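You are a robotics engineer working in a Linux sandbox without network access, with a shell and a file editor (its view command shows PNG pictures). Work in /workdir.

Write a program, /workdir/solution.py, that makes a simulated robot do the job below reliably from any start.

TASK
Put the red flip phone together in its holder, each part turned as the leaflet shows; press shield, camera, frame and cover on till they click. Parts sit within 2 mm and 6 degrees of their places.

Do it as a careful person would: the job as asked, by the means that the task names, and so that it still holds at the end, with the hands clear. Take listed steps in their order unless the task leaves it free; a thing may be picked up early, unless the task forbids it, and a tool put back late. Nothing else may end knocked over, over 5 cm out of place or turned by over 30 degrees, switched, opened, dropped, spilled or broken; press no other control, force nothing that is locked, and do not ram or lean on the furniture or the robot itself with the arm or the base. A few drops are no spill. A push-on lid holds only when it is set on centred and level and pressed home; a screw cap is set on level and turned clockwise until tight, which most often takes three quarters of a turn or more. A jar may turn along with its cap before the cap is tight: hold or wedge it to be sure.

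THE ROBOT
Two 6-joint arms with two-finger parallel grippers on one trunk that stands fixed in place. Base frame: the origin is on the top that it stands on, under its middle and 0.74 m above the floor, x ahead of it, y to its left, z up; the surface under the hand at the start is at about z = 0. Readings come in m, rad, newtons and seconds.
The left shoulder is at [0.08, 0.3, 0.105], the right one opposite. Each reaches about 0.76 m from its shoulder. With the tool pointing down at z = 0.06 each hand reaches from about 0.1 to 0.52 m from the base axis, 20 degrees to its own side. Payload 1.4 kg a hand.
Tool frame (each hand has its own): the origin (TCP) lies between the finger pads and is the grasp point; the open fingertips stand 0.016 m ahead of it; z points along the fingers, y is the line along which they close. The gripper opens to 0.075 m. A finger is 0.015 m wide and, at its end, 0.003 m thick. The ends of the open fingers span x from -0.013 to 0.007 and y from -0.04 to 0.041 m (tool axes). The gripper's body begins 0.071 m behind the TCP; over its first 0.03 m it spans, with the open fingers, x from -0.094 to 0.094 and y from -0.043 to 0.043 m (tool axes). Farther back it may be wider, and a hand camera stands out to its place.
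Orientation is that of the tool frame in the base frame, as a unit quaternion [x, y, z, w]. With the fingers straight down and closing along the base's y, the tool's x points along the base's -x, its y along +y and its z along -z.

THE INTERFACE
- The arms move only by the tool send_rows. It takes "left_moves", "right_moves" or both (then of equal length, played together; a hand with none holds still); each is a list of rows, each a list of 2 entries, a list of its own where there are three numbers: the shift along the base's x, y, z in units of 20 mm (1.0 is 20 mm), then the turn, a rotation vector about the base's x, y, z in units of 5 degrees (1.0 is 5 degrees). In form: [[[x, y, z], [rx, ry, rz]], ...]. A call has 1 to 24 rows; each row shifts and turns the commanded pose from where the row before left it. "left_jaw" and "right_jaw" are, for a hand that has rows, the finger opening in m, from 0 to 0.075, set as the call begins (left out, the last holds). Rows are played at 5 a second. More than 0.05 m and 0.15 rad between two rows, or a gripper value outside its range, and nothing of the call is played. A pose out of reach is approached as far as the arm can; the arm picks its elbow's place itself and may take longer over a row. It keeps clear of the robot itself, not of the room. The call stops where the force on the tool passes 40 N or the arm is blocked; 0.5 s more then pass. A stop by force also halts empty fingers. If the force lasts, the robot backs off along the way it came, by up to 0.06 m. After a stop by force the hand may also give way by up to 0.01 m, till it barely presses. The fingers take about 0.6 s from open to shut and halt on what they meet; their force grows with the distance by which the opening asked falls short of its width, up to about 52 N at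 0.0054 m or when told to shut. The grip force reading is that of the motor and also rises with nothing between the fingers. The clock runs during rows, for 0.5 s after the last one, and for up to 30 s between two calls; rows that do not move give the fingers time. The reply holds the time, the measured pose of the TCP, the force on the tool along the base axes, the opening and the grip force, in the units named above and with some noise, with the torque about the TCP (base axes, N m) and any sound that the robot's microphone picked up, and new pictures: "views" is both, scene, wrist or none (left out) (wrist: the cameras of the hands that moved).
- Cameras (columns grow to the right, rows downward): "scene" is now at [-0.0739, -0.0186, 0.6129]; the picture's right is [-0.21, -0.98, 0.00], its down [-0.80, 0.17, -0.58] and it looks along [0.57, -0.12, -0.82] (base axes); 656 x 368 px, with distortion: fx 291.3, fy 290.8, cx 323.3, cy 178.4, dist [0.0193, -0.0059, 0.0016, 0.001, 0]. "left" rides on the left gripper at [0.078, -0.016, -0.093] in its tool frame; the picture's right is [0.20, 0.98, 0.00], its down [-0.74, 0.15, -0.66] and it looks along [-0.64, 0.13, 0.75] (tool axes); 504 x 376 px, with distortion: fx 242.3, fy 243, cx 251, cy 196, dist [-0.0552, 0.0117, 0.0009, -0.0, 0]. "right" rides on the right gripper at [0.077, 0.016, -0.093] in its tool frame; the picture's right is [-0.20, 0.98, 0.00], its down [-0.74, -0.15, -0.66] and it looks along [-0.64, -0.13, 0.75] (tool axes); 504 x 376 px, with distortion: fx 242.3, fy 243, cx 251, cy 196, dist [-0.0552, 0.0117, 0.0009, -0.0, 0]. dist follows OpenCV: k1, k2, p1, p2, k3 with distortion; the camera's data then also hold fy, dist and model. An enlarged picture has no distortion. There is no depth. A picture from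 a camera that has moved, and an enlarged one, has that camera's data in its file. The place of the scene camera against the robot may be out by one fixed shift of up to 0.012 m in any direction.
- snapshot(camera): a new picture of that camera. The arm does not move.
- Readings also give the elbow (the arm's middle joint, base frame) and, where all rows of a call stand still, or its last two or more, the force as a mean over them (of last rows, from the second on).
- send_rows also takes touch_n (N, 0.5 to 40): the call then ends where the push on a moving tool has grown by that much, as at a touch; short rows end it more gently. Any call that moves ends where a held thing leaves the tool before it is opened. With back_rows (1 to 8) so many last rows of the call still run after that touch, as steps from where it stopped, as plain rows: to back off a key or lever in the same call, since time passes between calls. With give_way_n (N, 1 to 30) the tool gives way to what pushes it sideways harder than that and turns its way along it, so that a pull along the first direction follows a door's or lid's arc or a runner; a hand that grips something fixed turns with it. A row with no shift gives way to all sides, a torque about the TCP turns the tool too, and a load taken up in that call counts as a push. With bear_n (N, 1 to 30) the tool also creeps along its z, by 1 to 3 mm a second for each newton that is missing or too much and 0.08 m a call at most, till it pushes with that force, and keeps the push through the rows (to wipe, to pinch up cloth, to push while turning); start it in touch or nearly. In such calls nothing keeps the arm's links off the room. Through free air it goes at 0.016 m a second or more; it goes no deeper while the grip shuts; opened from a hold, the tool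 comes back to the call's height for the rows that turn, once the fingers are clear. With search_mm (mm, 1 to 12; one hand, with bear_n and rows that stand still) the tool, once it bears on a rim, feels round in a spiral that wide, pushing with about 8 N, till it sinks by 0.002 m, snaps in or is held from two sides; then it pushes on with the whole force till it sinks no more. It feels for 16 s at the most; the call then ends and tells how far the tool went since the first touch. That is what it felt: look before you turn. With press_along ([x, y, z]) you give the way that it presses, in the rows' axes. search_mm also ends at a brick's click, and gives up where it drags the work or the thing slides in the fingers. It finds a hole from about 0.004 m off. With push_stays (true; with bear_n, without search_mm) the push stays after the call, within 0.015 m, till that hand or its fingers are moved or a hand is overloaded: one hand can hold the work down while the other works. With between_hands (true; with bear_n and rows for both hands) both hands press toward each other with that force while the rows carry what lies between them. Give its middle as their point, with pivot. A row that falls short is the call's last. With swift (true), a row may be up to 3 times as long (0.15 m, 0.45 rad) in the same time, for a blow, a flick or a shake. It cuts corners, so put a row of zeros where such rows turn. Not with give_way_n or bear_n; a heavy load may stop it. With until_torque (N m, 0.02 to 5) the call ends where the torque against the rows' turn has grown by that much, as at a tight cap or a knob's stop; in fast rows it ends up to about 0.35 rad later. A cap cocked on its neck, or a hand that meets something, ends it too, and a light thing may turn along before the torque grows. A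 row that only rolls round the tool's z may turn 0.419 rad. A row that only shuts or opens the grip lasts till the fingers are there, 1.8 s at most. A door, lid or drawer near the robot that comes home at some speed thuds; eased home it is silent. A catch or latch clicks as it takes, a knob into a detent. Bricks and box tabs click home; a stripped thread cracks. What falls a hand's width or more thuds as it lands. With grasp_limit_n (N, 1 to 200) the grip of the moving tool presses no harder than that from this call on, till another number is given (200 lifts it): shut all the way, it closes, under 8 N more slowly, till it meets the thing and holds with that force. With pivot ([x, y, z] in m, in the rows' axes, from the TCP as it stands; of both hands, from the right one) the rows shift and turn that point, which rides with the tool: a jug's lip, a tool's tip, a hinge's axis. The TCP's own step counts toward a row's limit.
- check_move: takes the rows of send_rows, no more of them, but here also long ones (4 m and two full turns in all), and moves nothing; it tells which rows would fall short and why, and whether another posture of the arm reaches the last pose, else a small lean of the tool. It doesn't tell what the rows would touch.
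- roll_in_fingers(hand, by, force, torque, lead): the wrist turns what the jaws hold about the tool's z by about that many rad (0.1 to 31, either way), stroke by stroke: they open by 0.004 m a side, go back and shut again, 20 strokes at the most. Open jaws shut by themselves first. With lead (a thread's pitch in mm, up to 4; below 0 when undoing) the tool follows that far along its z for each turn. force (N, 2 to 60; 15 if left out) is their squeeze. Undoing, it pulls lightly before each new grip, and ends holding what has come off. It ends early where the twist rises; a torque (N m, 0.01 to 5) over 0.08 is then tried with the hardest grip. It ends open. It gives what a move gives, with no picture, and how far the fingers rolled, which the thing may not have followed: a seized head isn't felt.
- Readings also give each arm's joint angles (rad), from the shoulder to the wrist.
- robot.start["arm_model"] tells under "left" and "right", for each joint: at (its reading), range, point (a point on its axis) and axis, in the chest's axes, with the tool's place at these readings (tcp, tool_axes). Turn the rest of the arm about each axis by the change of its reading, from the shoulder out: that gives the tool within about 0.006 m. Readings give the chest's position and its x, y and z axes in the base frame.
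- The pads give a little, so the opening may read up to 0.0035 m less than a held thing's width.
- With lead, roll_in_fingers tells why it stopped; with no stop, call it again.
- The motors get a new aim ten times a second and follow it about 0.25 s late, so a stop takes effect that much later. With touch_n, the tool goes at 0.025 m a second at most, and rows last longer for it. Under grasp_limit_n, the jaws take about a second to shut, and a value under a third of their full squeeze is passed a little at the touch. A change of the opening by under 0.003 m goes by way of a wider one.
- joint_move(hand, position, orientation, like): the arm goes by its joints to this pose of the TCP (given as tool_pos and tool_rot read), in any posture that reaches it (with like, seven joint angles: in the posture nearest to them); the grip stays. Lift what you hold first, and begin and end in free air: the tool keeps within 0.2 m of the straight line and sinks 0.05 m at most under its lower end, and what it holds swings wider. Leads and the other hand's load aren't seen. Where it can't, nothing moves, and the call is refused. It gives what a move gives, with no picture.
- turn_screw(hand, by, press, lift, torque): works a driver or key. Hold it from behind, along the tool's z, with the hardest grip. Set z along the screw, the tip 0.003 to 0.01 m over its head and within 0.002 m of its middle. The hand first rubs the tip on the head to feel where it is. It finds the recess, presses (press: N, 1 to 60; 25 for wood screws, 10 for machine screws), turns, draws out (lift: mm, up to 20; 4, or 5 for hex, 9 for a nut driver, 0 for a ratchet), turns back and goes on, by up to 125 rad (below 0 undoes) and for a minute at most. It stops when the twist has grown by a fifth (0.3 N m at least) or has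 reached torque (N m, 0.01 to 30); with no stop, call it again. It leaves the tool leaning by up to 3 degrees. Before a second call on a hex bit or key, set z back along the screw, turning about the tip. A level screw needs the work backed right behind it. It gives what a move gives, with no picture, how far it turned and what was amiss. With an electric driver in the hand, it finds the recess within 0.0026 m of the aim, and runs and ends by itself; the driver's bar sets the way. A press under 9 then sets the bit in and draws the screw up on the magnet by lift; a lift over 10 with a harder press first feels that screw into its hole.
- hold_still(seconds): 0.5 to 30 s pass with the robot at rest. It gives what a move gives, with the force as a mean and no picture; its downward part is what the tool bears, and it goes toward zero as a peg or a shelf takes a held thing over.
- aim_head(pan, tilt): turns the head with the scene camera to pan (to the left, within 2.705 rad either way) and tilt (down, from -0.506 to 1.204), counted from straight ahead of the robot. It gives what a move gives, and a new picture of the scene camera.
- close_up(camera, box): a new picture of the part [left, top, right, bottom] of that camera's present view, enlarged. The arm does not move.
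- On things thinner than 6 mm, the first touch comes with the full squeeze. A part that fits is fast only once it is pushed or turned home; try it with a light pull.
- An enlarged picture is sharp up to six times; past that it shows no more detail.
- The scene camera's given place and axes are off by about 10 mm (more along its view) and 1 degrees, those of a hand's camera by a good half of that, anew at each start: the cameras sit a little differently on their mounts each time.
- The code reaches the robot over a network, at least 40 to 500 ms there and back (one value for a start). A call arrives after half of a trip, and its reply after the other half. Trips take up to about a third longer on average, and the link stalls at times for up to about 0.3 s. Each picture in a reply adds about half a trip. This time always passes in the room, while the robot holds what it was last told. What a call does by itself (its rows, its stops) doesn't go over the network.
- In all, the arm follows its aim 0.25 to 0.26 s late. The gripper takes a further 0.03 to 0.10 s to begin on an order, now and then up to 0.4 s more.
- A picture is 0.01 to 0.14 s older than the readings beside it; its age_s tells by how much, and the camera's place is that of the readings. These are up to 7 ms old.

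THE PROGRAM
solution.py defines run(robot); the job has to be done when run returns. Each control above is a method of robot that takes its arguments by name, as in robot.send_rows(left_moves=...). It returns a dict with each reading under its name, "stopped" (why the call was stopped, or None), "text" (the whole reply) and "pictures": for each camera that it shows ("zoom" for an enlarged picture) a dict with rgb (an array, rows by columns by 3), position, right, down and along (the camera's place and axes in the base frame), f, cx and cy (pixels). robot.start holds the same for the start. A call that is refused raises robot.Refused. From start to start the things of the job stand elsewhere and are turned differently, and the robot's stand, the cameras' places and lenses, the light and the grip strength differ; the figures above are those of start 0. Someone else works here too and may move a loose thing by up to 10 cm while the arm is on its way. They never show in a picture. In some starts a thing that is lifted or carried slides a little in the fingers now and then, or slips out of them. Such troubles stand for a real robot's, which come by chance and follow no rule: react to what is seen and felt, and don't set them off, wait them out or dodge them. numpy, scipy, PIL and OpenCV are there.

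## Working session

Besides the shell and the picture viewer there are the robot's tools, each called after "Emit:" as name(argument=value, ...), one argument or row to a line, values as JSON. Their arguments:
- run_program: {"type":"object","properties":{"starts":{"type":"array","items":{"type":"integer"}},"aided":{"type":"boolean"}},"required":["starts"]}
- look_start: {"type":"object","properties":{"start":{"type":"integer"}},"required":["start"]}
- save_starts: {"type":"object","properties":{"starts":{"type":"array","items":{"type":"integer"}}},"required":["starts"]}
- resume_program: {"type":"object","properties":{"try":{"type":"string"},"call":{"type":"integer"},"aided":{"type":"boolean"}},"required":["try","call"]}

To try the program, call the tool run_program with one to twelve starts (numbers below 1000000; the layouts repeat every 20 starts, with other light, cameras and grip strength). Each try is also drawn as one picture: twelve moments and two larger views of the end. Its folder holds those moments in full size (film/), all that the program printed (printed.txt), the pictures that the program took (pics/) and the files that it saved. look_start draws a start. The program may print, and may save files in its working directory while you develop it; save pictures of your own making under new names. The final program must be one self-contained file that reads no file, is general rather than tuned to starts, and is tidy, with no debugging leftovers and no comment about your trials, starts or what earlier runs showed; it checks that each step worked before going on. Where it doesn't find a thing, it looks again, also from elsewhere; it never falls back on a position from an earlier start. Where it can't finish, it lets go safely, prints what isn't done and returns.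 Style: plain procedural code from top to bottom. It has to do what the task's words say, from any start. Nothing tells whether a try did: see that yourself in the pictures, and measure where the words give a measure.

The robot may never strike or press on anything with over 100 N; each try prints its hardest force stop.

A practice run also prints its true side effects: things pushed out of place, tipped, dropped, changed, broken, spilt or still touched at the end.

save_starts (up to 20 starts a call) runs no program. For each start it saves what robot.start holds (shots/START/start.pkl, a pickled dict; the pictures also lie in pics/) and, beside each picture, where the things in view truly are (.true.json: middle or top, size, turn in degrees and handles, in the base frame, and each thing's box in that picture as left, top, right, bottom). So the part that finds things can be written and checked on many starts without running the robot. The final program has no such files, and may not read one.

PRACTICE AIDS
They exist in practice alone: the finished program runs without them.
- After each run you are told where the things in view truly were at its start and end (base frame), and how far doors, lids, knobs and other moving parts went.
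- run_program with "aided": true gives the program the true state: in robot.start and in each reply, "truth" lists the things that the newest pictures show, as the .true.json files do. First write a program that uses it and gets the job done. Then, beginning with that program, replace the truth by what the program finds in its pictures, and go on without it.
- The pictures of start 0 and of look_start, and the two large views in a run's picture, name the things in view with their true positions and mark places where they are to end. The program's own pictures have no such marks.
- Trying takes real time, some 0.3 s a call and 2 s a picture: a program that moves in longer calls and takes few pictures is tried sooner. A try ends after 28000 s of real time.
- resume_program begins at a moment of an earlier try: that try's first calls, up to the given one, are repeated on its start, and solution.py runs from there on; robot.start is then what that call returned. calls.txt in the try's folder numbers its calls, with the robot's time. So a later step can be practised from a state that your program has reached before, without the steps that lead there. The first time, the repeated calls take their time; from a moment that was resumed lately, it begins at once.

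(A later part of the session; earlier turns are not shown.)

```bash
cd /workdir && cat src/10_geom.py src/20_shapes.py src/30_models.py
```

```text
import cv2
import numpy as np
from scipy.spatial.transform import Rotation

# ---------------------------------------------------------------- geometry
# Poses are 4x4 matrices. Lengths are in mm; angles are in degrees, joints and twists in rad.


def pose(x=0.0, y=0.0, z=0.0, yaw=0.0, pitch=0.0, roll=0.0):
    T = np.eye(4)
    T[:3, :3] = Rotation.from_euler("ZYX", [yaw, pitch, roll], degrees=True).as_matrix()
    T[:3, 3] = x, y, z
    return T


def inv(T):
    return np.linalg.inv(T)


def apply(T, points):
    return np.asarray(points, float) @ T[:3, :3].T + T[:3, 3]


def shifted(T, shift):
    return pose(*shift) @ T


def turned(T, rotation):
    """A pose turned about its own origin by a rotation matrix in base axes."""
    T = T.copy()
    T[:3, :3] = rotation @ T[:3, :3]
    return T


def from_twist(twist):
    T = np.eye(4)
    T[:3, :3] = Rotation.from_rotvec(twist[3:]).as_matrix()
    T[:3, 3] = twist[:3]
    return T


def to_twist(T):
    return np.r_[T[:3, 3], Rotation.from_matrix(T[:3, :3]).as_rotvec()]


def step_between(A, B):
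    """Shift and rotation vector, in base axes, that lead from pose A to pose B."""
    return np.r_[B[:3, 3] - A[:3, 3], Rotation.from_matrix(B[:3, :3] @ A[:3, :3].T).as_rotvec()]


def yaw_of(T):
    return np.degrees(np.arctan2(-T[0, 1], T[1, 1]))


def tilt_of(T):
    return np.degrees(np.arccos(np.clip(T[2, 2], -1, 1)))


def wrap(angle):
    return (angle + 180) % 360 - 180


def spread(xy, z, tilt, yaw):
    """Standard deviations of a pose, as a twist in the thing's own axes."""
    return np.r_[xy, xy, z, np.radians([tilt, tilt, yaw])]


# ---------------------------------------------------------------- what the things look like
# A thing is a table of edge points: place, outward normal, tone, side, layer in a pile.
# The tone weighs the colours so that the inside of an outline is the brighter side.
# Thing axes: x toward the phone's hinge, y to the left, z up from the thing's underside.

LIGHT = (0.4, 0.4, 0.2)
DARK = (-0.33, -0.34, -0.33)
BLACK = (0.0, -0.3, -0.8)
RED = (1.0, -0.6, -0.3)
BLUE = (-0.9, 0.0, 0.6)
GREEN = (-0.8, 0.3, -0.3)
YELLOW = (0.6, 0.3, -0.9)
WARM = (0.9, 0.1, -0.5)
ALL, NEAR, FAR = 0, 1, -1  # an edge shows always, or only where its wall faces to / from the camera


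def rectangle(x, y, length, width, radius=0.0):
    corners = []
    for k, (sx, sy) in enumerate([(1, 1), (-1, 1), (-1, -1), (1, -1)]):
        for a in np.radians(90 * k + np.linspace(0, 90, 5 if radius else 1)):
            corners.append([x + sx * (length / 2 - radius) + radius * np.cos(a),
                            y + sy * (width / 2 - radius) + radius * np.sin(a)])
    return np.array(corners)


def line(a, b, z, tone, side=ALL, step=1.5):
    """Edge points from a to b, with the inside on the left."""
    a, b = np.array(a, float), np.array(b, float)
    length = np.linalg.norm(b - a)
    count = int(length / step + 0.5)
    dx, dy = (b - a) / length
    return np.array([[*(a + (b - a) * (k + 0.75) / (count + 0.5)), z, dy, -dx, 0, *tone, side, 0]
                     for k in range(count)]).reshape(-1, 11)


def outline(corners, z, tone, side=ALL, step=1.5):
    return np.vstack([line(a, b, z, tone, side, step) for a, b in zip(corners, np.roll(corners, -1, 0))])


def circle(x, y, radius, z, tone, side=ALL, count=12):
    return np.array([[x + radius * np.cos(a), y + radius * np.sin(a), z, np.cos(a), np.sin(a), 0, *tone, side, 0]
                     for a in np.linspace(0, 2 * np.pi, count, endpoint=False)])


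def block(corners, bottom, top, tone, step=1.5):
    """The silhouette of an upright prism."""
    return np.vstack([outline(corners, bottom, tone, NEAR, step), outline(corners, top, tone, FAR, step)])


def mirrored(edges, axis):
    other = edges.copy()
    other[:, [axis, axis + 3]] *= -1
    return np.vstack([edges, other])


def moved(edges, T):
    return np.c_[apply(T, edges[:, :3]), edges[:, 3:6] @ T[:3, :3].T, edges[:, 6:]]


def wall(a, b, bottom, top, tone):
    """The silhouette of one side of an upright prism."""
    return np.vstack([line(a, b, bottom, tone, NEAR, 1), line(a, b, top, tone, FAR, 1)])


def box(x, y, length, width, top):
    """A solid that hides what lies behind it, but not its own edges."""
    return [x - length / 2 + 0.15, y - width / 2 + 0.15, 0, x + length / 2 - 0.15, y + width / 2 - 0.15, top - 0.15]


def make_thing(size, edges, boxes=()):
    length, width, height = size
    corners = [[x * length / 2, y * width / 2, z] for x in (-1, 1) for y in (-1, 1) for z in (0, height)]
    return {"size": size, "corners": np.array(corners), "edges": np.vstack(edges),
            "boxes": np.reshape(boxes, (-1, 6)), "play": []}


def piled(base, parts):
    """One thing made of a base and of the (thing, pose) pairs that lie on it, from the bottom up."""
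    edges, boxes = base["edges"], base["boxes"]
    for layer, (thing, T) in enumerate(parts, 1):
        local = apply(inv(T), edges[:, :3])
        covered = (np.abs(local[:, :2]) < np.array(thing["size"][:2]) / 2 + 0.2).all(1)
        edges = np.vstack([edges[~covered], moved(thing["edges"], T) + layer * np.eye(11)[10]])
        boxes = np.vstack([boxes, thing["boxes"] + np.tile(T[:3, 3], 2)])
    return dict(base, edges=edges, boxes=boxes)


def holder_shape():
    bracket = np.vstack([
        wall((58.5, 15.45), (58.5, 31.5), 10, 16.9, DARK), wall((58.5, 31.5), (42.4, 31.5), 10, 16.9, DARK),
        wall((42.4, 31.5), (42.4, 28.5), 10, 16.9, DARK), wall((55.5, 15.45), (58.5, 15.45), 10, 16.9, DARK),
        line((42.4, 26.5), (52.5, 26.5), 10, DARK, NEAR, 1), line((53.5, 25.5), (53.5, 15.45), 10, DARK, NEAR, 1)])
    steel = (0.7, 0, -0.7)
    plate = block(rectangle(0.2, 0, 134, 83, 3.9), 5.85, 9.65, steel, 2.5)
    tab = block(rectangle(0, 50, 23.4, 27.7), 1.95, 2.65, steel)
    return make_thing((117, 63, 22), [
        mirrored(mirrored(bracket, 0), 1),
        wall((-58.45, 7.9), (-58.45, -7.9), 10, 17.1, YELLOW),
        mirrored(wall((-55.45, 7.9), (-58.45, 7.9), 10, 17.1, YELLOW), 1),
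        plate[np.abs(plate[:, 0]) > 17], mirrored(tab[tab[:, 1] > 47], 1)],
        [solid for x in (-1, 1) for y in (-1, 1)
         for solid in (box(50.45 * x, 29 * y, 16.1, 5, 16.9), box(56 * x, 23.5 * y, 5, 16, 16.9))])


def housing_shape():
    dull, bright = (-1, 0, 0), (1, 0, 0)
    pocket, inner, outer = rectangle(-14, 0, 67, 43), rectangle(0, 0, 101.1, 47, 2), rectangle(0, 0, 103.5, 49.65, 2)
    body = rectangle(0, 0, 106, 52, 4)
    sides = np.vstack([block(body, 7.1, 11.6, RED), outline(body, 0, BLACK, NEAR)])
    return make_thing((106, 52, 13), [
        sides[(sides[:, 0] > -50) | (np.abs(sides[:, 1]) > 11) | (sides[:, 9] == FAR)],
        *[outline(rectangle(-41.55 + 11.01 * i, 13.13 * j, 9.29, 11.32), 10, dull, step=2.5)
          for i in range(4) for j in (-1, 0, 1)],
        outline(rectangle(8.05, 0, 17.92, 37.56), 10, dull), outline(rectangle(44.1, 0, 5.17, 14.16), 11.58, (0, 1, 0)),
        outline(pocket, 11.5, dull, FAR, 3), outline(pocket, 10, bright, FAR, 3),
        outline(inner, 12.95, dull, FAR, 3), outline(inner, 11.5, bright, FAR, 3),
        outline(outer, 12.95, bright, NEAR, 3), outline(outer, 11.4, dull, NEAR, 3)],
        [box(0, 0, 106, 52, 10), box(56, 0, 6, 30, 13), box(-51.15, 0, 1.2, 49, 12.95), box(51.15, 0, 1.2, 49, 12.95),
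         box(0, -24.15, 103, 1.3, 12.95), box(0, 24.15, 103, 1.3, 12.95)])


def mat_shape():
    return make_thing((66, 42, 3.7), [
        outline(rectangle(0, 0, 65.75, 41.85, 1), 3.55, (0, 0, 1), FAR),
        *[circle(-27.42 + 11.02 * i, 13.19 * j, 2.1, 3.7, DARK) for i in range(4) for j in (-1, 0, 1)],
        circle(22, 0, 8.29, 3.7, DARK, count=32), circle(22, 0, 3.41, 3.7, LIGHT),
        mirrored(outline(rectangle(22.18, 15.45, 7.77, 6.23), 3.7, DARK), 1)], [box(0, 0, 65.7, 41.8, 3.55)])


def board_shape():
    plate = rectangle(-6, 0, 11.7, 29.5)
    return make_thing((100, 46, 3), [
        outline(rectangle(0, 0, 100, 46, 2), 1, BLUE), block(rectangle(-31, 0, 28.4, 17.95), 1, 3.1, WARM),
        outline(plate, 2.9, WARM, FAR), outline(plate, 1, (0.5, 0, -0.8), NEAR),
        block(rectangle(22, 6, 16, 20), 1, 2.4, BLACK), outline(rectangle(40, -13, 14.5, 14.5), 3, (1, 0, 0))],
        [box(0, 0, 100, 46, 1)])


def shield_shape():
    can = rectangle(0, 0, 18.9, 22.6)
    return make_thing((19, 23, 3), [
        outline(can, 3, YELLOW, FAR, 0.8), outline(can, 0, YELLOW, NEAR, 2),
        *[circle(5.23 * i, 7.2 * j, 0.6, 3, DARK, count=8) for i in (-1, 1) for j in (-1, 0, 1)]],
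        [box(0, 0, 18.8, 22.5, 3)])


def camera_shape():
    return make_thing((11, 11, 6), [
        block(rectangle(0, 0, 10.87, 10.87), 0, 4.55, DARK, 0.6),
        circle(0, 0, 2.4, 6.1, LIGHT, count=24), circle(0, 0, 1.55, 6.1, DARK, count=16)], [box(0, 0, 10.87, 10.87, 4.55)])


def sim_shape():
    card = np.array([[12.6, 7.6], [-12.6, 7.6], [-12.6, -7.6], [9.5, -7.6], [12.6, -4.45]])
    return make_thing((25, 15, 0.8), [
        outline(card, 0.8, LIGHT, step=1), outline(rectangle(-8.39, 0, 6.94, 14.04), 0.8, GREEN, step=0.7)])


def frame_shape():
    window = (0, 0.3, 0.8)
    return make_thing((106, 52, 9), [
        block(rectangle(0, 0, 106, 52, 3.5), 0, 6.7, BLACK), outline(rectangle(14.05, 0, 9.15, 30.3), 9.2, LIGHT),
        *[mirrored(circle(x, 21.1, 1.31, 9.2, WARM), 1) for x in (14.03, -47.16)],
        block(rectangle(-20.6, 0, 51.7, 34.9), 9, 2.3, window), block(rectangle(39.9, -12.7, 13.5, 13.5), 9, 4.9, window),
        circle(35.1, 9.6, 10.5, 9, DARK, FAR, 32), circle(35.1, 9.6, 10.5, 4.9, LIGHT, FAR, 32)],
        [box(0, -21.8, 106, 8.4, 6.7), box(0, 21.8, 106, 8.4, 6.7), box(-49.8, 0, 6.4, 52, 6.7),
         box(50, 0, 6, 52, 6.7), box(15, 0, 19, 49, 9)])


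def ringer_shape():
    return make_thing((20, 20, 4), [
        circle(0, 0, 8.23, 4, DARK, count=48), circle(0, 0, 3.67, 4, (1, 0, -1), count=32),
        circle(0, 0, 10.08, 3.7, DARK, FAR, 24)], [box(0, 0, 15, 15, 3.7)])


def battery_shape():
    return make_thing((50, 34, 5.7), [
        block(rectangle(0, 0, 50, 34, 1), 0.47, 5.48, (0.8, -0.1, -0.8)),
        outline(rectangle(21.6, 0, 5.27, 32.56), 5.7, (0, 0, 1))], [box(0, 0, 50, 34, 5.48)])


def cover_shape():
    return make_thing((106, 52, 4), [
        outline(rectangle(0, 0, 106, 52, 3.8), 3.6, RED), circle(40.13, -12.96, 3.84, 4, (-1, 0.6, 0.3), NEAR, 24),
        *[outline(rectangle(35.17 + 2.54 * k, 9.61, 1.02, (14, 13.1, 8.1)[abs(k)]), 4, (-1, 0, 0))
          for k in range(-2, 3)]], [box(0, 0, 106, 52, 3.6)])


def rest_shape(length, width):
    return make_thing((length, width, 13), [block(rectangle(0, 0, length, width, 5.6), 2.57, 3.64, WARM, 2)])


SHAPES = {"holder": holder_shape(), "wide rest": rest_shape(120.2, 222.4), "narrow rest": rest_shape(60, 240),
          "housing": housing_shape(), "key mat": mat_shape(), "board": board_shape(), "shield": shield_shape(),
          "camera": camera_shape(), "sim": sim_shape(), "frame": frame_shape(), "ringer": ringer_shape(),
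          "battery": battery_shape(), "cover": cover_shape()}

# Where along its rest a part is laid out.
RESTS = {"wide rest": {"key mat": -80.2, "board": 0, "cover": 84.3},
         "narrow rest": {"shield": 103.9, "camera": 55.5, "sim": 10.3, "ringer": -39.9, "battery": -99.2}}
REST_HEIGHT = 13


def fingertip_shape():
    """The left fingertip's outline as its camera sees it: x toward the tip, y out from the pad."""
    tone = (-0.2, -0.4, -0.6)
    corners = [(-0.11, 1.15), (0, 1.5), (-0.04, 2), (-0.19, 2.45), (-0.6, 2.95), (-1.1, 3.22), (-3, 3.8)]
    edges = np.vstack([line(a, b, 0, tone, step=0.15) for a, b in zip(corners, corners[1:])])
    edges[:, 2] = np.interp(edges[:, 0], [-3, -1.1, -0.6], [3.13, 0.39, 0])
    return np.vstack([edges, line((-0.48, 0.2), (-0.48, 0.75), 0, tone, step=0.15),
                      line((-3, 0), (-0.7, 0), 0, tone, step=0.25)])


# Sections through a finger in the hand's axes: height, x from, x to, thickness.
FINGER = [(1.7, -0.8, 11, 3.2), (41, -10, 19, 7), (82, -19, 37, 21)]
```

```bash
cd /workdir && cat src/40_vision.py; ls; ls dev
```

```text
# ---------------------------------------------------------------- finding things in pictures


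def as_view(picture):
    """An enlarged (undistorted) picture, ready for measuring."""
    camera = np.eye(4)
    axes = np.array([picture["right"], picture["down"], picture["along"]]).T
    camera[:3, :3] = Rotation.from_matrix(axes).as_matrix()
    camera[:3, 3] = np.array(picture["position"]) * 1000
    image = picture["rgb"].astype(np.float32)
    return {"image": cv2.GaussianBlur(image, (0, 0), 0.7), "camera": camera, "f": picture["f"],
            "centre": np.array([picture["cx"], picture["cy"]]), "hidden": np.zeros(image.shape[:2], np.uint8)}


def pixels(view, points):
    """Pixels of points that are given in the camera's axes."""
    return view["f"] * points[..., :2] / np.maximum(points[..., 2:], 1.0) + view["centre"]


def sample(image, uv):
    uv = uv.astype(np.float32)
    return cv2.remap(image, uv[..., 0], uv[..., 1], cv2.INTER_LINEAR, borderMode=cv2.BORDER_REPLICATE)


def hide(view, points, margin):
    """Marks what lies behind a convex body (corners in the camera's axes) as not to be measured."""
    hull = cv2.convexHull(np.clip(pixels(view, points), -9000, 9000).astype(np.int32))
    cv2.fillConvexPoly(view["hidden"], hull, 1)
    cv2.polylines(view["hidden"], [hull], True, 1, int(2 * margin * view["f"] / points[:, 2].max()) + 3)


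def behind_boxes(points, eye, boxes):
    """Which points are hidden from the eye by a box (x0, y0, z0, x1, y1, z1)."""
    ray = (eye - points + 1e-9)[:, None]
    a, b = (boxes[:, :3] - points[:, None]) / ray, (boxes[:, 3:] - points[:, None]) / ray
    enter, leave = np.minimum(a, b).max(2), np.maximum(a, b).min(2)
    return (leave > np.maximum(enter, 0) + 1e-3).any(1)


def facing(thing, eye):
    edges = thing["edges"]
    ray = eye - edges[:, :3]
    toward = np.sum(ray * edges[:, 3:6], 1) / np.linalg.norm(ray, axis=1)
    edges = edges[toward * edges[:, 9] >= 0]
    return edges[~behind_boxes(edges[:, :3], eye, thing["boxes"])]


def visible(view, thing, T):
    """The edge points of a thing at pose T that a view shows."""
    M = inv(view["camera"]) @ T
    edges = facing(thing, inv(M)[:3, 3])
    uv = np.round(pixels(view, apply(M, edges[:, :3]))).astype(int)
    rows, columns = view["hidden"].shape
    inside = (uv >= 4).all(1) & (uv[:, 0] < columns - 4) & (uv[:, 1] < rows - 4)
    return edges[inside][view["hidden"][uv[inside, 1], uv[inside, 0]] == 0]


def match_edges(view, edges, T, reach):
    """Seeks each edge point across its edge. Gives pixel, normal, whether found and pixels per mm."""
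    M = inv(view["camera"]) @ T
    points = apply(M, edges[:, :3])
    uv = pixels(view, points)
    along = pixels(view, points + 0.1 * np.cross([0, 0, 1], edges[:, 3:6]) @ M[:3, :3].T) - uv
    normal = along[:, ::-1] * [-1, 1] / np.linalg.norm(along, axis=1, keepdims=True)
    scale = view["f"] / points[:, 2]
    radius = np.maximum(reach * scale, 2.5)
    steps = np.arange(-int(radius.max()) - 3, int(radius.max()) + 4)
    strip = uv[:, None] + steps[None, :, None] * normal[:, None]
    beside = (normal[:, ::-1] * [-1, 1])[:, None]
    colours = sum(sample(view["image"], strip + k * beside) for k in (-1.2, 0, 1.2)) / 3
    tone = np.einsum("nsc,nc->ns", colours, edges[:, 6:9])
    slope = (tone[:, :-2] - tone[:, 2:]) / 2
    before, here, after = slope[:, :-2], slope[:, 1:-1], slope[:, 2:]
    away = steps[None, 2:-2] / radius[:, None]
    peak = (here >= before) & (here > after) & (here > 1.6) & (np.abs(away) <= 1)
    best = np.argmax(np.where(peak, here * np.exp(-away ** 2), 0), 1)
    at = np.arange(len(edges)), best
    bend = np.minimum(before[at] - 2 * here[at] + after[at], -1e-6)
    offset = steps[2:-2][best] + np.clip(0.5 * (before[at] - after[at]) / bend, -0.5, 0.5)
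    return uv + offset[:, None] * normal, normal, peak[at], scale


def edge_errors(view, edges, T, found, normal):
    """Distances in pixels from the found edges, and their slopes by a twist of the thing."""
    M = inv(view["camera"]) @ T
    points = apply(M, edges[:, :3])
    error = np.sum((found - pixels(view, points)) * normal, 1)
    slope = np.c_[normal, -np.sum(normal * points[:, :2], 1) / points[:, 2]] * view["f"] / points[:, 2:]
    slope = slope @ M[:3, :3]
    return error, np.c_[slope, np.cross(edges[:, :3], slope)]


def slid(edges, slides):
    """Edge points with each layer of a pile slid by its own small (x, y, turn)."""
    x, y, turn = slides[edges[:, 10].astype(int)].T if len(slides) else (0, 0, 0)
    return np.c_[edges[:, 0] + x - turn * edges[:, 1], edges[:, 1] + y + turn * edges[:, 0], edges[:, 2:]]


def fit(views, thing, guess, deviation, reach=2.0):
    """Fits a thing's pose to the edges in the views, from a guess with the given deviation.

    Gives the pose, the share of its visible edge points that agree, and how far its layers have slid.
    """
    T, share, slides = guess, 0.0, np.zeros((len(thing["play"]), 3))
    prior = np.diag(1 / np.r_[deviation, np.outer(thing["play"], [1, 1, 0.025]).ravel()] ** 2)
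    for reach in [r for r in (6, 4, 3, 2, 1.4, 1, 0.7, 0.5, 0.35, 0.3) if r <= reach]:
        shown = [(view, visible(view, thing, T)) for view in views]
        matches = [(view, edges, *match_edges(view, slid(edges, slides), T, reach)) for view, edges in shown if len(edges)]
        if sum(len(m[1]) for m in matches) < 12:
            return T, 0.0, slides
        layer = np.concatenate([m[1][:, 10:11] for m in matches])
        found = np.concatenate([m[4] for m in matches])
        scale = np.concatenate([m[5] for m in matches])
        limit = np.maximum(reach * scale, 1.6)
        noise = np.hypot(0.5, 0.12 * scale) * max(1.0, reach / 0.5)
        for narrow in (1.5, 1.0, 0.7, 0.7):
            parts = [edge_errors(view, slid(edges, slides), T, uv, normal) for view, edges, uv, normal, _, _ in matches]
            error, slope = np.concatenate([p[0] for p in parts]), np.vstack([p[1] for p in parts])
            slope = np.hstack([slope] + [slope[:, [0, 1, 5]] * (layer == k) for k in range(len(slides))])
            weight = found * np.maximum(1 - (error / (narrow * limit)) ** 2, 0) ** 2 / noise ** 2
            pull = slope.T @ (weight * error) - prior @ np.r_[to_twist(inv(guess) @ T), slides.ravel()]
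            change = np.linalg.solve(slope.T @ (slope * weight[:, None]) + prior, pull)
            T, slides = T @ from_twist(change[:6]), slides + change[6:].reshape(-1, 3)
        share = np.mean(found & (np.abs(error) < np.maximum(0.2 * scale, 1.0)))
    return T, share, slides


def search(view, thing, guess, reach, turns, cell, count=1):
    """Slides and turns a thing in its own plane around a guess. Gives the best (score, pose) pairs."""
    M = inv(view["camera"]) @ guess
    eye = inv(M)[:3, 3]
    height = np.median(thing["edges"][:, 2])
    border = int(np.linalg.norm(thing["edges"][:, :2], axis=1).max() / cell) + int(20 / cell)
    nx, ny = (np.broadcast_to(reach, 2) / cell).astype(int)
    xs, ys = np.arange(-nx - border, nx + border + 1) * cell, np.arange(-ny - border, ny + border + 1) * cell
    uv = pixels(view, apply(M, np.stack(np.broadcast_arrays(xs[:, None], ys[None], height), -1)))
    blur = max(0.4 * cell * view["f"] / np.linalg.norm(eye), 0.3)
    top = cv2.GaussianBlur(sample(cv2.GaussianBlur(view["image"], (0, 0), blur), uv), (0, 0), 0.7)
    rows, columns = view["hidden"].shape
    shown = (uv > 0).all(2) & (uv[..., 0] < columns) & (uv[..., 1] < rows) & (sample(view["hidden"], uv) == 0)
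    slopes, answers = {}, {}

    def answer(tone, direction):
        if tone not in slopes:
            gx, gy = np.gradient(top @ np.float32(tone))
            size = np.hypot(gx, gy) + 1e-3
            slopes[tone] = gx / size, gy / size, size ** 2 / (size ** 2 + 9)
        if (tone, direction) not in answers:
            gx, gy, strength = slopes[tone]
            agree = -(gx * float(np.cos(direction * np.pi / 12)) + gy * float(np.sin(direction * np.pi / 12)))
            answers[tone, direction] = np.where(shown, 50 * strength * np.maximum(agree, 0) ** 4, 12).astype(np.int16)
        return answers[tone, direction]

    best = np.zeros((2 * nx + 1, 2 * ny + 1))
    best_turn = np.zeros_like(best)
    for turn in turns:
        edges = moved(facing(thing, apply(pose(yaw=-turn), eye)), pose(yaw=turn))
        edges = edges[np.linspace(0, len(edges) - 1, min(len(edges), 160)).astype(int)]
        flat = eye[:2] + (edges[:, :2] - eye[:2]) * (height - eye[2]) / (edges[:, 2:3] - eye[2])
        cells = np.clip(np.round(flat / cell).astype(int) + border, 0, 2 * border)
        directions = np.round(np.arctan2(edges[:, 4], edges[:, 3]) * 12 / np.pi).astype(int) % 24
        total = np.zeros(best.shape, np.int16)
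        for (i, j), tone, direction in zip(cells, edges[:, 6:9], directions):
            total += answer(tuple(tone), direction)[i:i + 2 * nx + 1, j:j + 2 * ny + 1]
        score = total / (50 * len(edges))
        best_turn[score > best] = turn
        best = np.maximum(best, score)
    results, gap = [], int(2.5 / cell) + 2
    for _ in range(count):
        i, j = np.unravel_index(np.argmax(best), best.shape)
        results.append((best[i, j], guess @ pose((i - nx) * cell, (j - ny) * cell, 0, best_turn[i, j])))
        best[max(i - gap, 0):i + gap + 1, max(j - gap, 0):j + gap + 1] = 0
    return results


__pycache__
build.sh
dev
mont.py
pics
runs
shots
solution.py
src
start0
tmp
a1.py
a2.py
a3.py
base.py
calls.py
cmd.py
d19.py
data.py
e1.py
e10.py
e11.py
e12.py
e13.py
e2.py
e3.py
e4.py
e5.py
e6.py
e7.py
e8.py
e9.py
f0.py
f1.py
f2.py
g2.py
grips.py
j2.py
jerr.py
kin.py
lay.py
lib.py
m0.py
m1.py
m2.py
m3.py
m4.py
n2.py
n3.py
noise.py
pfit.py
plot.py
r1.py
rd.py
rec.py
show.py
states.py
summ.py
t1.py
topview.py
trav.py
v.py
```

```bash
cd /workdir && ls runs | tail -14; cat dev/rd.py dev/show.py dev/summ.py dev/r1.py; cat dev/lib.py | head -70
```

```text
021_start0
021_start13
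021_start9
022_start9
023_start15
023_start2
023_start21
023_start23
023_start24
023_start28
023_start30
023_start36
023_start39
023_start9
from lib import *
run=rundir(sys.argv[1]); L=pickle.load(open(run+'/log.pkl','rb')); base=int(sys.argv[4]) if len(sys.argv)>4 else 0
R0=None
for i in range(int(sys.argv[2]),int(sys.argv[3])+1):
    d=L[i-1-base]
    for a in ('left','right'):
        if a+'_moves' in d['args']:
            R=pose(*1000*np.array(d[a+'_tool_pos'])); R[:3,:3]=Rotation.from_quat(d[a+'_tool_rot']).as_matrix(); R=R@TIPS
            if R0 is None: R0=R; print(six(R))
            m=np.array(d['args'][a+'_moves']); print(i,a[0],len(m),'cmd',np.round(m[:,0].sum(0)*20,1),d['args'].get(a+'_jaw',''),'read',six(step_between(R0,R)),d[a+'_ft_force'],d[a+'_grip_width'])
from lib import *
# show.py run scale call call ...
F=fits(sys.argv[1]); best={}
for f in F:
    if f['call'] not in best or f['share']>best[f['call']]['share']: best[f['call']]=f
fshow([best[min(best,key=lambda c:abs(c-int(a)))] for a in sys.argv[3:]],k=float(sys.argv[2]))
import sys,glob,re
for d in sorted(glob.glob('/workdir/runs/%s_*'%sys.argv[1]),key=lambda d:int(d.split('start')[-1])):
    o=[];c=dict(set=0,pushed=0,nudge=0,press=0,shut=0,pick=0);last=0
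    for l in open(d+'/out.txt'):
        w=l.split()
        if len(w)>1 and w[1] in c: c[w[1]]+=1
        if '== done' in l or 'FAILED' in l:
            o.append('%s%s %d/%d%s'%('!' if 'FAIL' in l else '',w[3][:3],c['pick'],c['set'],'g'*(c['shut']-1)+'p'*c['pushed']+'N'*c['nudge']+'P'*c['press'])); c=dict.fromkeys(c,0); last=w[0]
            if 'wall' in w: wall=w[w.index('wall')+1]
    print(d.split('start')[-1],' '.join(o),last,wall+'s')
from lib import *
def state(run,call):
    run=rundir(run); n=max(n for n in [int(f.split('_')[-1][:-4]) for f in glob.glob(run+'/state_*.pkl')] if n<=call)
    return pickle.load(open(run+'/state_%d.pkl'%n,'rb'))[0]
if __name__=='__main__':
  out=[]
  for run,name,calls in (('020_start13','ringer',(461,463,466,489)),('020_start13','camera',(217,219,222,230)),('020_start9','shield',(168,170,173,187)),('020_start9','camera',(264,266,269,289)),('020_start9','sim',(324,327))):
    F=fits(run); eye=state(run,100)['arms'][1]['eye']
    for c in calls:
        f=[f for f in F if f['call']==c][-1]; v=fviews(f); hand=v[0]['camera']@inv(eye)
        ray=v[0]['camera'][:3,3]-f['T'][:3,3]; ray/=ray[2]
        T,s,_=max((fit(v,SHAPES[name],shifted(f['T'],ray*z)@pose(x,pitch=p),spread(5,5,10,3),1.4) for z in (0,3,6) for p in (-10,0,10) for x in (-1,0,1)),key=lambda r:r[1])
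        print(run[4:],name,c,'was %.2f'%f['share'],six(inv(f['T'])@hand),'free %.2f'%s,six(inv(T)@hand)); out.append(dict(f,thing=SHAPES[name],T=T,share=s))
  fshow([out[i] for i in (1,2,5,6,9,10)],k=0.9,W=1400)
import sys,glob; sys.path.insert(0,'/workdir/dev')
from data import *
for f in sorted(glob.glob('/workdir/src/*.py')): exec(open(f).read())
np.set_printoptions(precision=2,suppress=True,linewidth=200)
def rectify(vs,T,z,L,W,s=8,grid=10):
    """image with x to the right, y up"""
    xs=np.arange(-L/2,L/2,1/s); ys=np.arange(W/2,-W/2,-1/s)
    X=np.stack(np.broadcast_arrays(xs[None],ys[:,None],z),-1); out=np.zeros(X.shape,np.uint8)
    for v in vs:
        uv=pixels(v,apply(inv(v['camera'])@T,X)); h,w=v['hidden'].shape
        ok=(uv>0).all(2)&(uv[...,0]<w-1)&(uv[...,1]<h-1)
        out[ok]=sample(v['image'],uv)[ok]
    if grid:
        for x in np.arange(-200,200,grid):
            if abs(x)<L/2: cv2.putText(out,str(x),(int((x+L/2)*s)-6,10),0,0.35,(255,255,0))
            if abs(x)<W/2: cv2.putText(out,str(x),(0,int((W/2-x)*s)+3),0,0.35,(255,255,0))
            for y in np.arange(-200,200,grid): cv2.drawMarker(out,(int(round((x+L/2)*s)),int(round((W/2-y)*s))),(0,255,0),cv2.MARKER_CROSS,5)
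    return out
def overlay(v,thing,T,im=None,k=1,reach=0.4):
    if im is None:
        im=v['image'].copy(); im[v['hidden']>0]=im[v['hidden']>0]*0.8+[40,0,40]
        im=cv2.resize(im.clip(0,255).astype(np.uint8),None,fx=k,fy=k,interpolation=cv2.INTER_CUBIC)
    e=visible(v,thing,T)
    if len(e):
        f,n,ok,sc=match_edges(v,e,T,reach); err,_=edge_errors(v,e,T,f,n)
        uv=pixels(v,apply(inv(v['camera'])@T,e[:,:3]))
        for p,o,r,s in zip(uv,ok,err,sc):
            cv2.circle(im,tuple(np.round(((p+0.5)*k-0.5)*16).astype(int).tolist()),14,(0,255,0) if o and abs(r)<max(1,0.2*s) else (255,0,255),-1,cv2.LINE_AA,4)
    return im
TRUE0={'housing':pose(221.3,80,0,-95),'mat':pose(397,161,13,-9),'board':pose(410,240,13,-9),'sim':pose(376,-192,13,1),'ringer':pose(377,-242,13,1),'battery':pose(378,-301,13,1),'shield':pose(374,-99,13,1),'camera':pose(375,-147,13,1),'frame':pose(123,-116,0,224),'cover':pose(423,323,13,-9),'holder':pose(370,30,0,0),'wide':pose(410,240,0,-9),'narrow':pose(376,-203,0,1)}
LONG={'housing':'flip phone housing','mat':'key mat','board':'circuit board','sim':'sim card','ringer':'ringer','battery':'flat battery','shield':'shield can','camera':'camera module','frame':'middle frame','cover':'battery cover','holder':'holder','wide':'wide parts rest','narrow':'narrow parts rest'}
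def model_views():
    V=views(load(6)); V={k:v for k,v in V.items() if not k.startswith(('flip','holder/left'))}
    V.update({k:v for k,v in views(load(7)).items() if not k.startswith(('step','fing','own','flip phone housing/right'))})
    return {k:[as_view(p) for p in v if 'dist' not in p] for k,v in V.items()}

def load_survey(run):
    v=pickle.load(open(run+'/survey.pkl','rb')); v['image']=cv2.imread(run+'/survey.png')[:,:,::-1].astype(np.float32); v['hidden']=np.zeros(v['image'].shape[:2],np.uint8); return v
def six(T):
    t=to_twist(T) if np.ndim(T)==2 else T
    return '[%.2f %.2f %.2f | %.2f %.2f %.2f]'%(*t[:3],*np.degrees(t[3:]))
def rundir(run): return run if '/' in str(run) else sorted(glob.glob('/workdir/runs/%s*'%(('%03d_'%int(run)) if str(run).isdigit() else run)))[0]
def fits(run):
    run=rundir(run); F=pickle.load(open(run+'/fits.pkl','rb'))
    fs=sorted(glob.glob(run+'/pics/*zoom.png'),key=lambda f:int(os.path.basename(f).split('_')[0]))
    for f in F:
        for v in f['views']: v['file']=fs[v['n']]
    return F
def fviews(f):
    out=[]
    for v in f['views']:
        j=json.load(open(v['file'][:-3]+'json')); j['rgb']=cv2.imread(v['file'])[:,:,::-1]
        out.append(dict(as_view(j),camera=v['camera'],hidden=cv2.imdecode(v['hidden'],0)))
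    return out
def fshow(fl,k=1,W=1600,path='/workdir/tmp/a.png'):
    ims=[]
    for f in fl:
        for v in fviews(f):
            im=overlay(v,f['thing'],f['T'],k=k); cv2.putText(im,'%d %s %.2f'%(f['call'],f['tag'],f['share']),(3,12),0,0.45,(255,255,0)); ims.append(im)
    sheet(ims,path,W)
def mask_fingers(v,eye,opening):
    v['hidden'][:]=0
    for side in (1, -1):
        for sections in zip(FINGER, FINGER[1:]):
            hide(v, apply(inv(eye), [[x, side * (opening / 2 + y), z] for z, x0, x1, t in sections for x in (x0, x1) for y in (0, t)]), 0.5)
```

```bash
cd /workdir && d=$(ls -d runs/023*39*); echo $d; ls $d | head -30; tail -45 $d/out.txt | cut -c1-170
```

```text
runs/023_start39
calls.txt
film
film.png
fits.pkl
log.pkl
out.txt
pics
printed.txt
solution.py
state_102.pkl
state_122.pkl
state_128.pkl
state_143.pkl
state_148.pkl
state_176.pkl
state_22.pkl
state_228.pkl
state_234.pkl
state_252.pkl
state_285.pkl
state_304.pkl
state_320.pkl
state_368.pkl
state_390.pkl
state_402.pkl
state_41.pkl
state_415.pkl
state_443.pkl
state_460.pkl
state_466.pkl
714 raw 0.75 [-5.94 0.10 2.56 | 0.96 -2.23 0.26] 33.50
715 set 4.02 [0.50 -1.78 6.35 | -1.13 3.95 -0.19] 1.89 Fz13 s0.64
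717 raw 0.72 [-6.11 0.22 2.96 | 2.34 -2.41 0.70] 33.10
718 set 4.01 [1.73 -0.87 7.18 | -1.56 -0.35 -0.26] 1.81 Fz3 s0.58
720 raw 0.95 [-4.13 0.02 1.56 | 0.90 -2.67 -0.28] 33.50
721 set 5.00 [-1.60 -0.36 7.06 | 0.51 0.54 0.45] 1.74 Fz4 s0.61
723 raw 0.96 [-4.01 0.01 0.95 | 0.77 -6.02 -0.26] 33.50
724 set 5.58 [-1.77 -0.48 5.86 | -0.19 3.32 0.41] 1.94 Fz9 s0.59
726 raw 0.90 [-4.08 0.10 1.09 | 0.86 -6.11 -0.16] 33.10
727 set 5.46 [0.50 0.00 10.48 | 1.41 -0.42 0.15] 0.54 Fz2 s0.62
729 raw 0.91 [-4.31 0.10 1.09 | 0.60 -6.56 0.03] 33.10
730 set 5.38 [0.36 -0.19 5.76 | 0.21 0.69 0.18] 0.41 Fz8 s0.60
732 raw 0.88 [-4.33 0.13 1.17 | 0.65 -6.44 -0.02] 33.10
733 set 5.32 [0.24 0.39 5.92 | 0.36 0.42 -0.09] 0.43 Fz4 s0.62
735 raw 0.96 [-3.96 0.03 0.65 | 0.36 -8.23 -0.31] 33.50
736 set 5.76 [-1.70 -0.55 6.43 | 0.27 1.94 0.25] 1.78 Fz7 s0.64
738 raw 0.96 [-4.07 0.09 0.76 | 0.25 -8.50 -0.18] 33.10
739 set 5.62 [-0.13 -0.07 6.13 | 0.55 0.95 0.13] 0.17 Fz7 s0.63
748 result 0.70 [1.36 -0.12 0.07 | 0.15 1.40 -0.03] 1.37
749 touch 9.00 [11.70 -5.32 -13.35 | -1.63 -16.78 -2.12] Fz-0 s0.70
751 touch 9.00 [2.93 -1.99 1.11 | -2.06 -0.55 -0.75] Fz1 s0.60
753 touch 1.50 [1.68 -1.61 -0.22 | -0.92 -0.06 -0.11] Fz2 s0.58
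753 nudge 0.00 [-7.36 1.59 0.00 | 0.00 0.00 0.00] Fz2 s0.58
754 slid 0.00 [-1.18 -0.33 -1.63 | -0.54 -1.16 0.38] Fz6 s0.58
761 result 0.71 [0.33 -0.02 -0.18 | -1.10 -0.73 -0.22] 0.41
761 == done battery wall 1769 cpu 138 sim 1373.3
764 on rest 0.97 [-0.04 -0.01 0.00 | -0.00 -0.00 -0.08] 0.52
764 grasp left 0.00 [-4.00 0.00 0.60 | 0.00 -10.00 0.00]
765 pick 11.60 [5.39 3.62 -31.33 | 2.32 -1.44 0.73] Fz-1 s0.97
767 pick 11.60 [-0.70 0.17 0.21 | -0.66 -0.42 0.66] Fz2 s0.88
767 pick 1.50 [-0.70 0.17 -9.89 | -0.66 -0.42 0.66] Fz2 s0.88
769 pick 1.50 [-0.08 0.14 -0.72 | -0.82 -0.40 0.20] Fz2 s0.86
771 pick 1.50 [0.19 0.31 0.41 | -0.34 -0.18 -0.07] Fz2 s0.85
772 shut 51.50 [-5.20 -1.05 0.88 | 0.18 -9.79 -0.08] -0.20 Fz1 s0.85
774 raw 0.76 [-4.72 0.20 0.01 | 0.91 -9.70 0.14] 51.50
777 raw 0.96 [-4.52 0.27 -0.36 | 1.20 -9.83 0.07] 51.50
778 set 0.90 [-0.49 -0.13 27.62 | -0.03 1.37 -0.41] 0.69 Fz-2 s0.83
780 raw 0.98 [-4.40 0.33 -0.54 | 1.43 -9.85 0.03] 51.50
781 set 1.17 [-2.05 2.66 11.21 | 0.85 0.59 -0.10] 2.76 Fz5 s0.94
782    ! send_rows ['heard: snap']
783 raw 0.97 [-4.68 0.27 -0.02 | 1.34 -5.08 -0.06] 51.50
784 set 0.63 [-0.82 0.21 3.72 | 0.29 -4.37 0.06] 1.01 Fz7 s0.92
793 result 0.91 [-0.21 0.26 3.34 | -3.07 -3.55 -0.02] 0.37
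793 == done cover wall 1840 cpu 142 sim 1432.7
795 PRINT all done
```

```bash
cd /workdir/dev && python3 show.py 023_start39 0.75 778 781 784 790 793 && python3 rd.py 023_start39 776 790; tail -30 ../runs/023_start39/printed.txt | cut -c1-200
```

```text
[325.33 -77.36 59.39 | 0.92 -9.30 -6.77]
776 l 8 cmd [-17.  -81.1  -0.1]  read [0.00 0.00 0.00 | 0.00 0.00 0.00] [-6.1, 8.0, -2.4] 0.0515
779 l 11 cmd [  0.    0.  -14.7]  read [-0.69 4.54 -15.88 | 1.21 -0.77 0.20] [4.9, -6.7, 4.6] 0.0515
782 l 11 cmd [  0.7  -1.5 -11.3]  read [-0.16 1.25 -23.89 | 0.51 -0.84 0.26] [3.7, -6.3, 7.0] 0.0515
785 l 2 cmd [0.  0.  1.5]  read [-0.17 1.11 -23.79 | 0.40 -0.84 0.14] [4.3, -5.9, 5.7] 0.0515
786 l 3 cmd [0. 0. 0.] 0.058 read [-0.57 1.01 -23.49 | 0.40 -0.84 0.14] [0.3, -0.1, 0.0] 0.0583
787 l 6 cmd [ 0.   0.  23.1]  read [2.78 -1.06 -0.98 | -0.22 -1.37 0.32] [-2.2, 3.6, -0.1] 0.0583
788 l 13 cmd [ 3.1  0.9 -2.4] 0.075 read [5.44 0.60 -3.50 | 2.98 2.29 -58.54] [-4.1, 5.4, -2.3] 0.0749
board: stopped in row 8 (left hand): the held thing left the tool; the commanded pose is n
board: the board is not in the hand as it was
sim: stopped in row 4 (right hand): the held thing left the tool; the commanded pose is no
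ringer: the fingers have not shut on the ringer
all done
```

View /workdir/tmp/a.png

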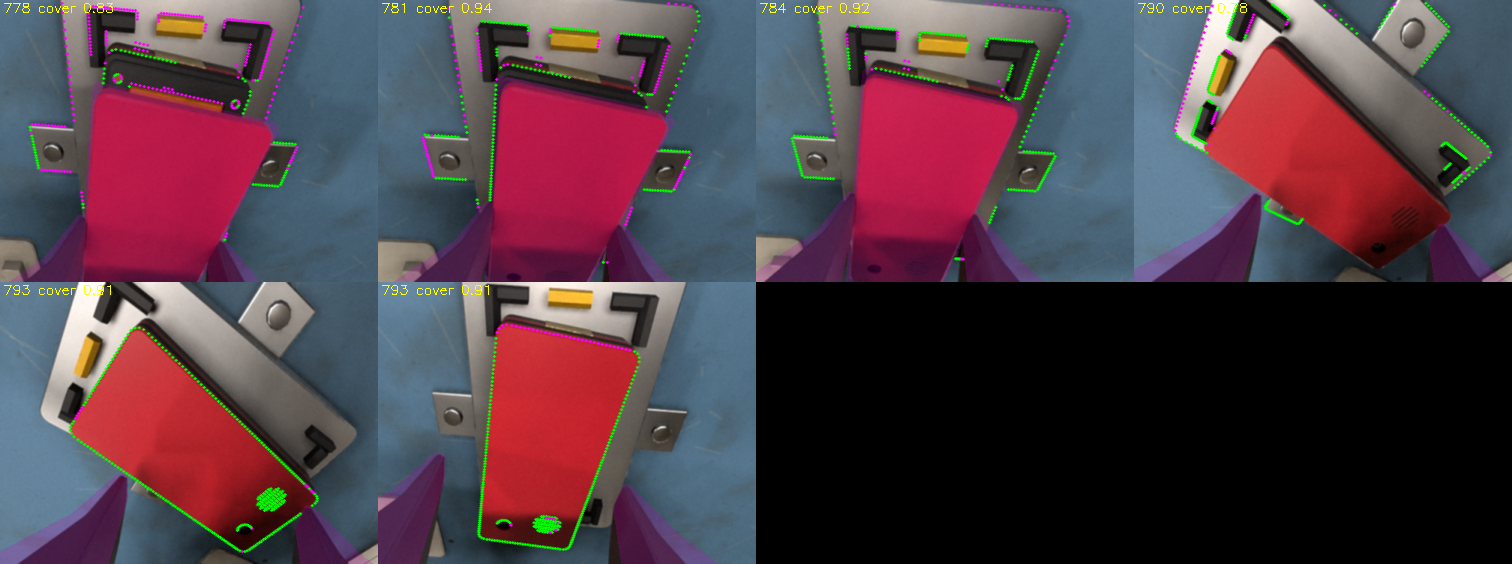

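```bash
cd /workdir && grep -n -E "done|!|PRINT|result|press|nudge|pushed" runs/023_start39/out.txt | cut -c1-130 | head -90
```

```text
35:89 result 0.81 [-0.40 -0.19 -0.02 | -0.08 0.36 -0.25] 0.52
36:89 == done housing wall 260 cpu 28 sim 179.4
58:128 result 1.00 [-0.54 -0.01 0.23 | 0.06 -0.36 0.13] 0.59
59:128 == done key mat wall 354 cpu 34 sim 247.2
69:141    ! send_rows ['stopped in row 8 (left hand): the held thing left the tool; the commanded pose is now the measured one']
70:141 PRINT board: stopped in row 8 (left hand): the held thing left the tool; the commanded pose is now the measured one
72:146 PRINT board: the board is not in the hand as it was
73:154 result 0.41 [2.43 -1.01 -2.46 | -0.57 0.18 0.01] 2.43
119:234 result 0.79 [0.21 0.41 0.25 | -1.21 0.16 -0.08] 0.49
120:234 == done board wall 606 cpu 56 sim 434.1
163:291 result 0.88 [0.06 -0.07 1.04 | 0.31 3.08 0.65] 0.20
167:297    ! send_rows ['heard: snap']
168:297 press 1.00 [-1.73 0.58 2.66 | 0.68 -14.99 0.20] Fz5 s0.79
169:304 result 0.89 [-0.07 0.01 -0.10 | -0.01 3.68 0.63] 0.22
170:304 == done shield wall 785 cpu 68 sim 558.1
228:374 result 0.92 [-0.24 -0.55 1.55 | -0.73 1.73 -0.00] 0.55
233:383    ! send_rows ['heard: snap']
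234:383 press 1.00 [-0.96 -0.81 4.42 | 0.36 -15.10 -0.02] Fz12 s0.82
235:390 result 0.79 [-0.45 -0.20 0.32 | -1.84 2.81 -1.36] 0.58
236:390 == done camera wall 998 cpu 83 sim 706.3
256:412    ! send_rows ['stopped in row 4 (right hand): the held thing left the tool; the commanded pose is now the measured one']
257:412 PRINT sim: stopped in row 4 (right hand): the held thing left the tool; the commanded pose is now the measured one
258:421 result 1.00 [-2.60 -10.47 1.85 | 8.07 -0.19 16.63] 14.42
289:466 result 1.00 [0.11 -0.21 -0.02 | -0.93 0.63 -0.04] 0.23
290:466 == done sim wall 1146 cpu 95 sim 832.0
317:517    ! send_rows ['heard: snap']
320:528 result 0.64 [0.06 -0.13 -0.45 | -0.18 -0.21 -0.50] 0.59
321:528 == done frame wall 1267 cpu 111 sim 947.4
356:573 result 0.82 [-0.54 -0.20 0.84 | -0.38 1.73 0.00] 0.54
360:578 nudge 0.00 [6.54 2.56 0.00 | 0.00 0.00 0.00] Fz2 s0.73
362:586 result 0.91 [-0.02 0.25 0.94 | -0.24 1.49 0.00] 0.25
367:593 nudge 0.00 [0.29 -3.20 0.00 | 0.00 0.00 0.00] Fz2 s0.76
369:601 result 0.90 [0.02 0.26 0.88 | -0.11 1.47 0.00] 0.26
374:608 nudge 0.00 [-0.24 -3.39 0.00 | 0.00 0.00 0.00] Fz1 s0.77
376:616 result 0.89 [-0.03 0.29 0.97 | 0.53 1.02 -0.00] 0.29
381:623 nudge 0.00 [0.39 -3.72 0.00 | 0.00 0.00 0.00] Fz2 s0.77
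383:631 result 0.91 [-0.07 0.28 1.01 | -0.11 1.44 0.00] 0.28
387:636 nudge 0.00 [0.87 -3.58 0.00 | 0.00 0.00 0.00] Fz3 s0.77
389:644 result 0.87 [0.03 0.27 0.91 | 0.21 1.23 -0.00] 0.27
394:651 nudge 0.00 [-0.40 -3.49 0.00 | 0.00 0.00 0.00] Fz2 s0.74
396:659 result 0.90 [0.08 0.26 0.79 | 0.25 1.30 0.00] 0.26
412:679 PRINT ringer: the fingers have not shut on the ringer
413:690 result 0.47 [0.43 -0.61 0.08 | -0.65 0.50 -0.00] 0.61
414:690 == done ringer wall 1600 cpu 130 sim 1249.8
448:748 result 0.70 [1.36 -0.12 0.07 | 0.15 1.40 -0.03] 1.37
452:753 nudge 0.00 [-7.36 1.59 0.00 | 0.00 0.00 0.00] Fz2 s0.58
454:761 result 0.71 [0.33 -0.02 -0.18 | -1.10 -0.73 -0.22] 0.41
455:761 == done battery wall 1769 cpu 138 sim 1373.3
469:782    ! send_rows ['heard: snap']
472:793 result 0.91 [-0.21 0.26 3.34 | -3.07 -3.55 -0.02] 0.37
473:793 == done cover wall 1840 cpu 142 sim 1432.7
474:795 PRINT all done
```

```bash
cd /workdir/dev && sed -n 396,414p ../runs/023_start39/out.txt | cut -c1-130; python3 show.py 023_start39 0.7 573 659 666 676 678 684 690
```

```text
659 result 0.90 [0.08 0.26 0.79 | 0.25 1.30 0.00] 0.26
661 on rest 0.56 [-0.01 0.01 0.00 | -0.00 -0.00 -0.00] 0.18
661 alone 0.86 [360.94 -61.87 27.31 | -0.87 -0.18 3.28]
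662 closer 0.92 [360.63 -61.79 27.99 | -0.43 0.15 3.28]
662 grasp right 0.00 [-3.50 0.00 1.80 | 0.00 -4.00 0.00]
663 pick 12.80 [0.22 -1.35 -13.99 | -0.98 -0.32 0.34] Fz2 s0.92
665 pick 12.80 [0.76 -0.91 -4.95 | -0.72 0.05 0.46] Fz2 s0.88
667 pick 12.80 [0.51 -0.85 1.57 | -0.47 0.02 0.47] Fz1 s0.88
667 pick 2.00 [0.51 -0.94 -9.23 | -0.47 0.02 0.47] Fz1 s0.88
669 pick 2.00 [-0.35 -0.65 -2.57 | -0.10 0.07 0.37] Fz2 s0.88
671 pick 2.00 [1.59 1.37 -2.40 | -0.13 -0.25 0.36] Fz9 s0.89
672 bias 0.00 [-0.00 0.00 0.00 | 0.00 0.00 0.00] Fz9 s0.89
674 pick 2.70 [1.08 0.85 -1.73 | -0.25 -0.10 0.13] Fz10 s0.89
676 pick 2.70 [-0.30 -0.04 -1.81 | -0.04 -0.08 0.14] Fz4 s0.88
678 pick 2.70 [-1.44 -0.87 -0.09 | -0.09 -0.04 0.14] Fz2 s0.88
679 shut 29.90 [-2.24 -0.29 1.69 | 0.08 -4.42 0.09] -1.11 Fz5 s0.88
679 PRINT ringer: the fingers have not shut on the ringer
690 result 0.47 [0.43 -0.61 0.08 | -0.65 0.50 -0.00] 0.61
690 == done ringer wall 1600 cpu 130 sim 1249.8
```

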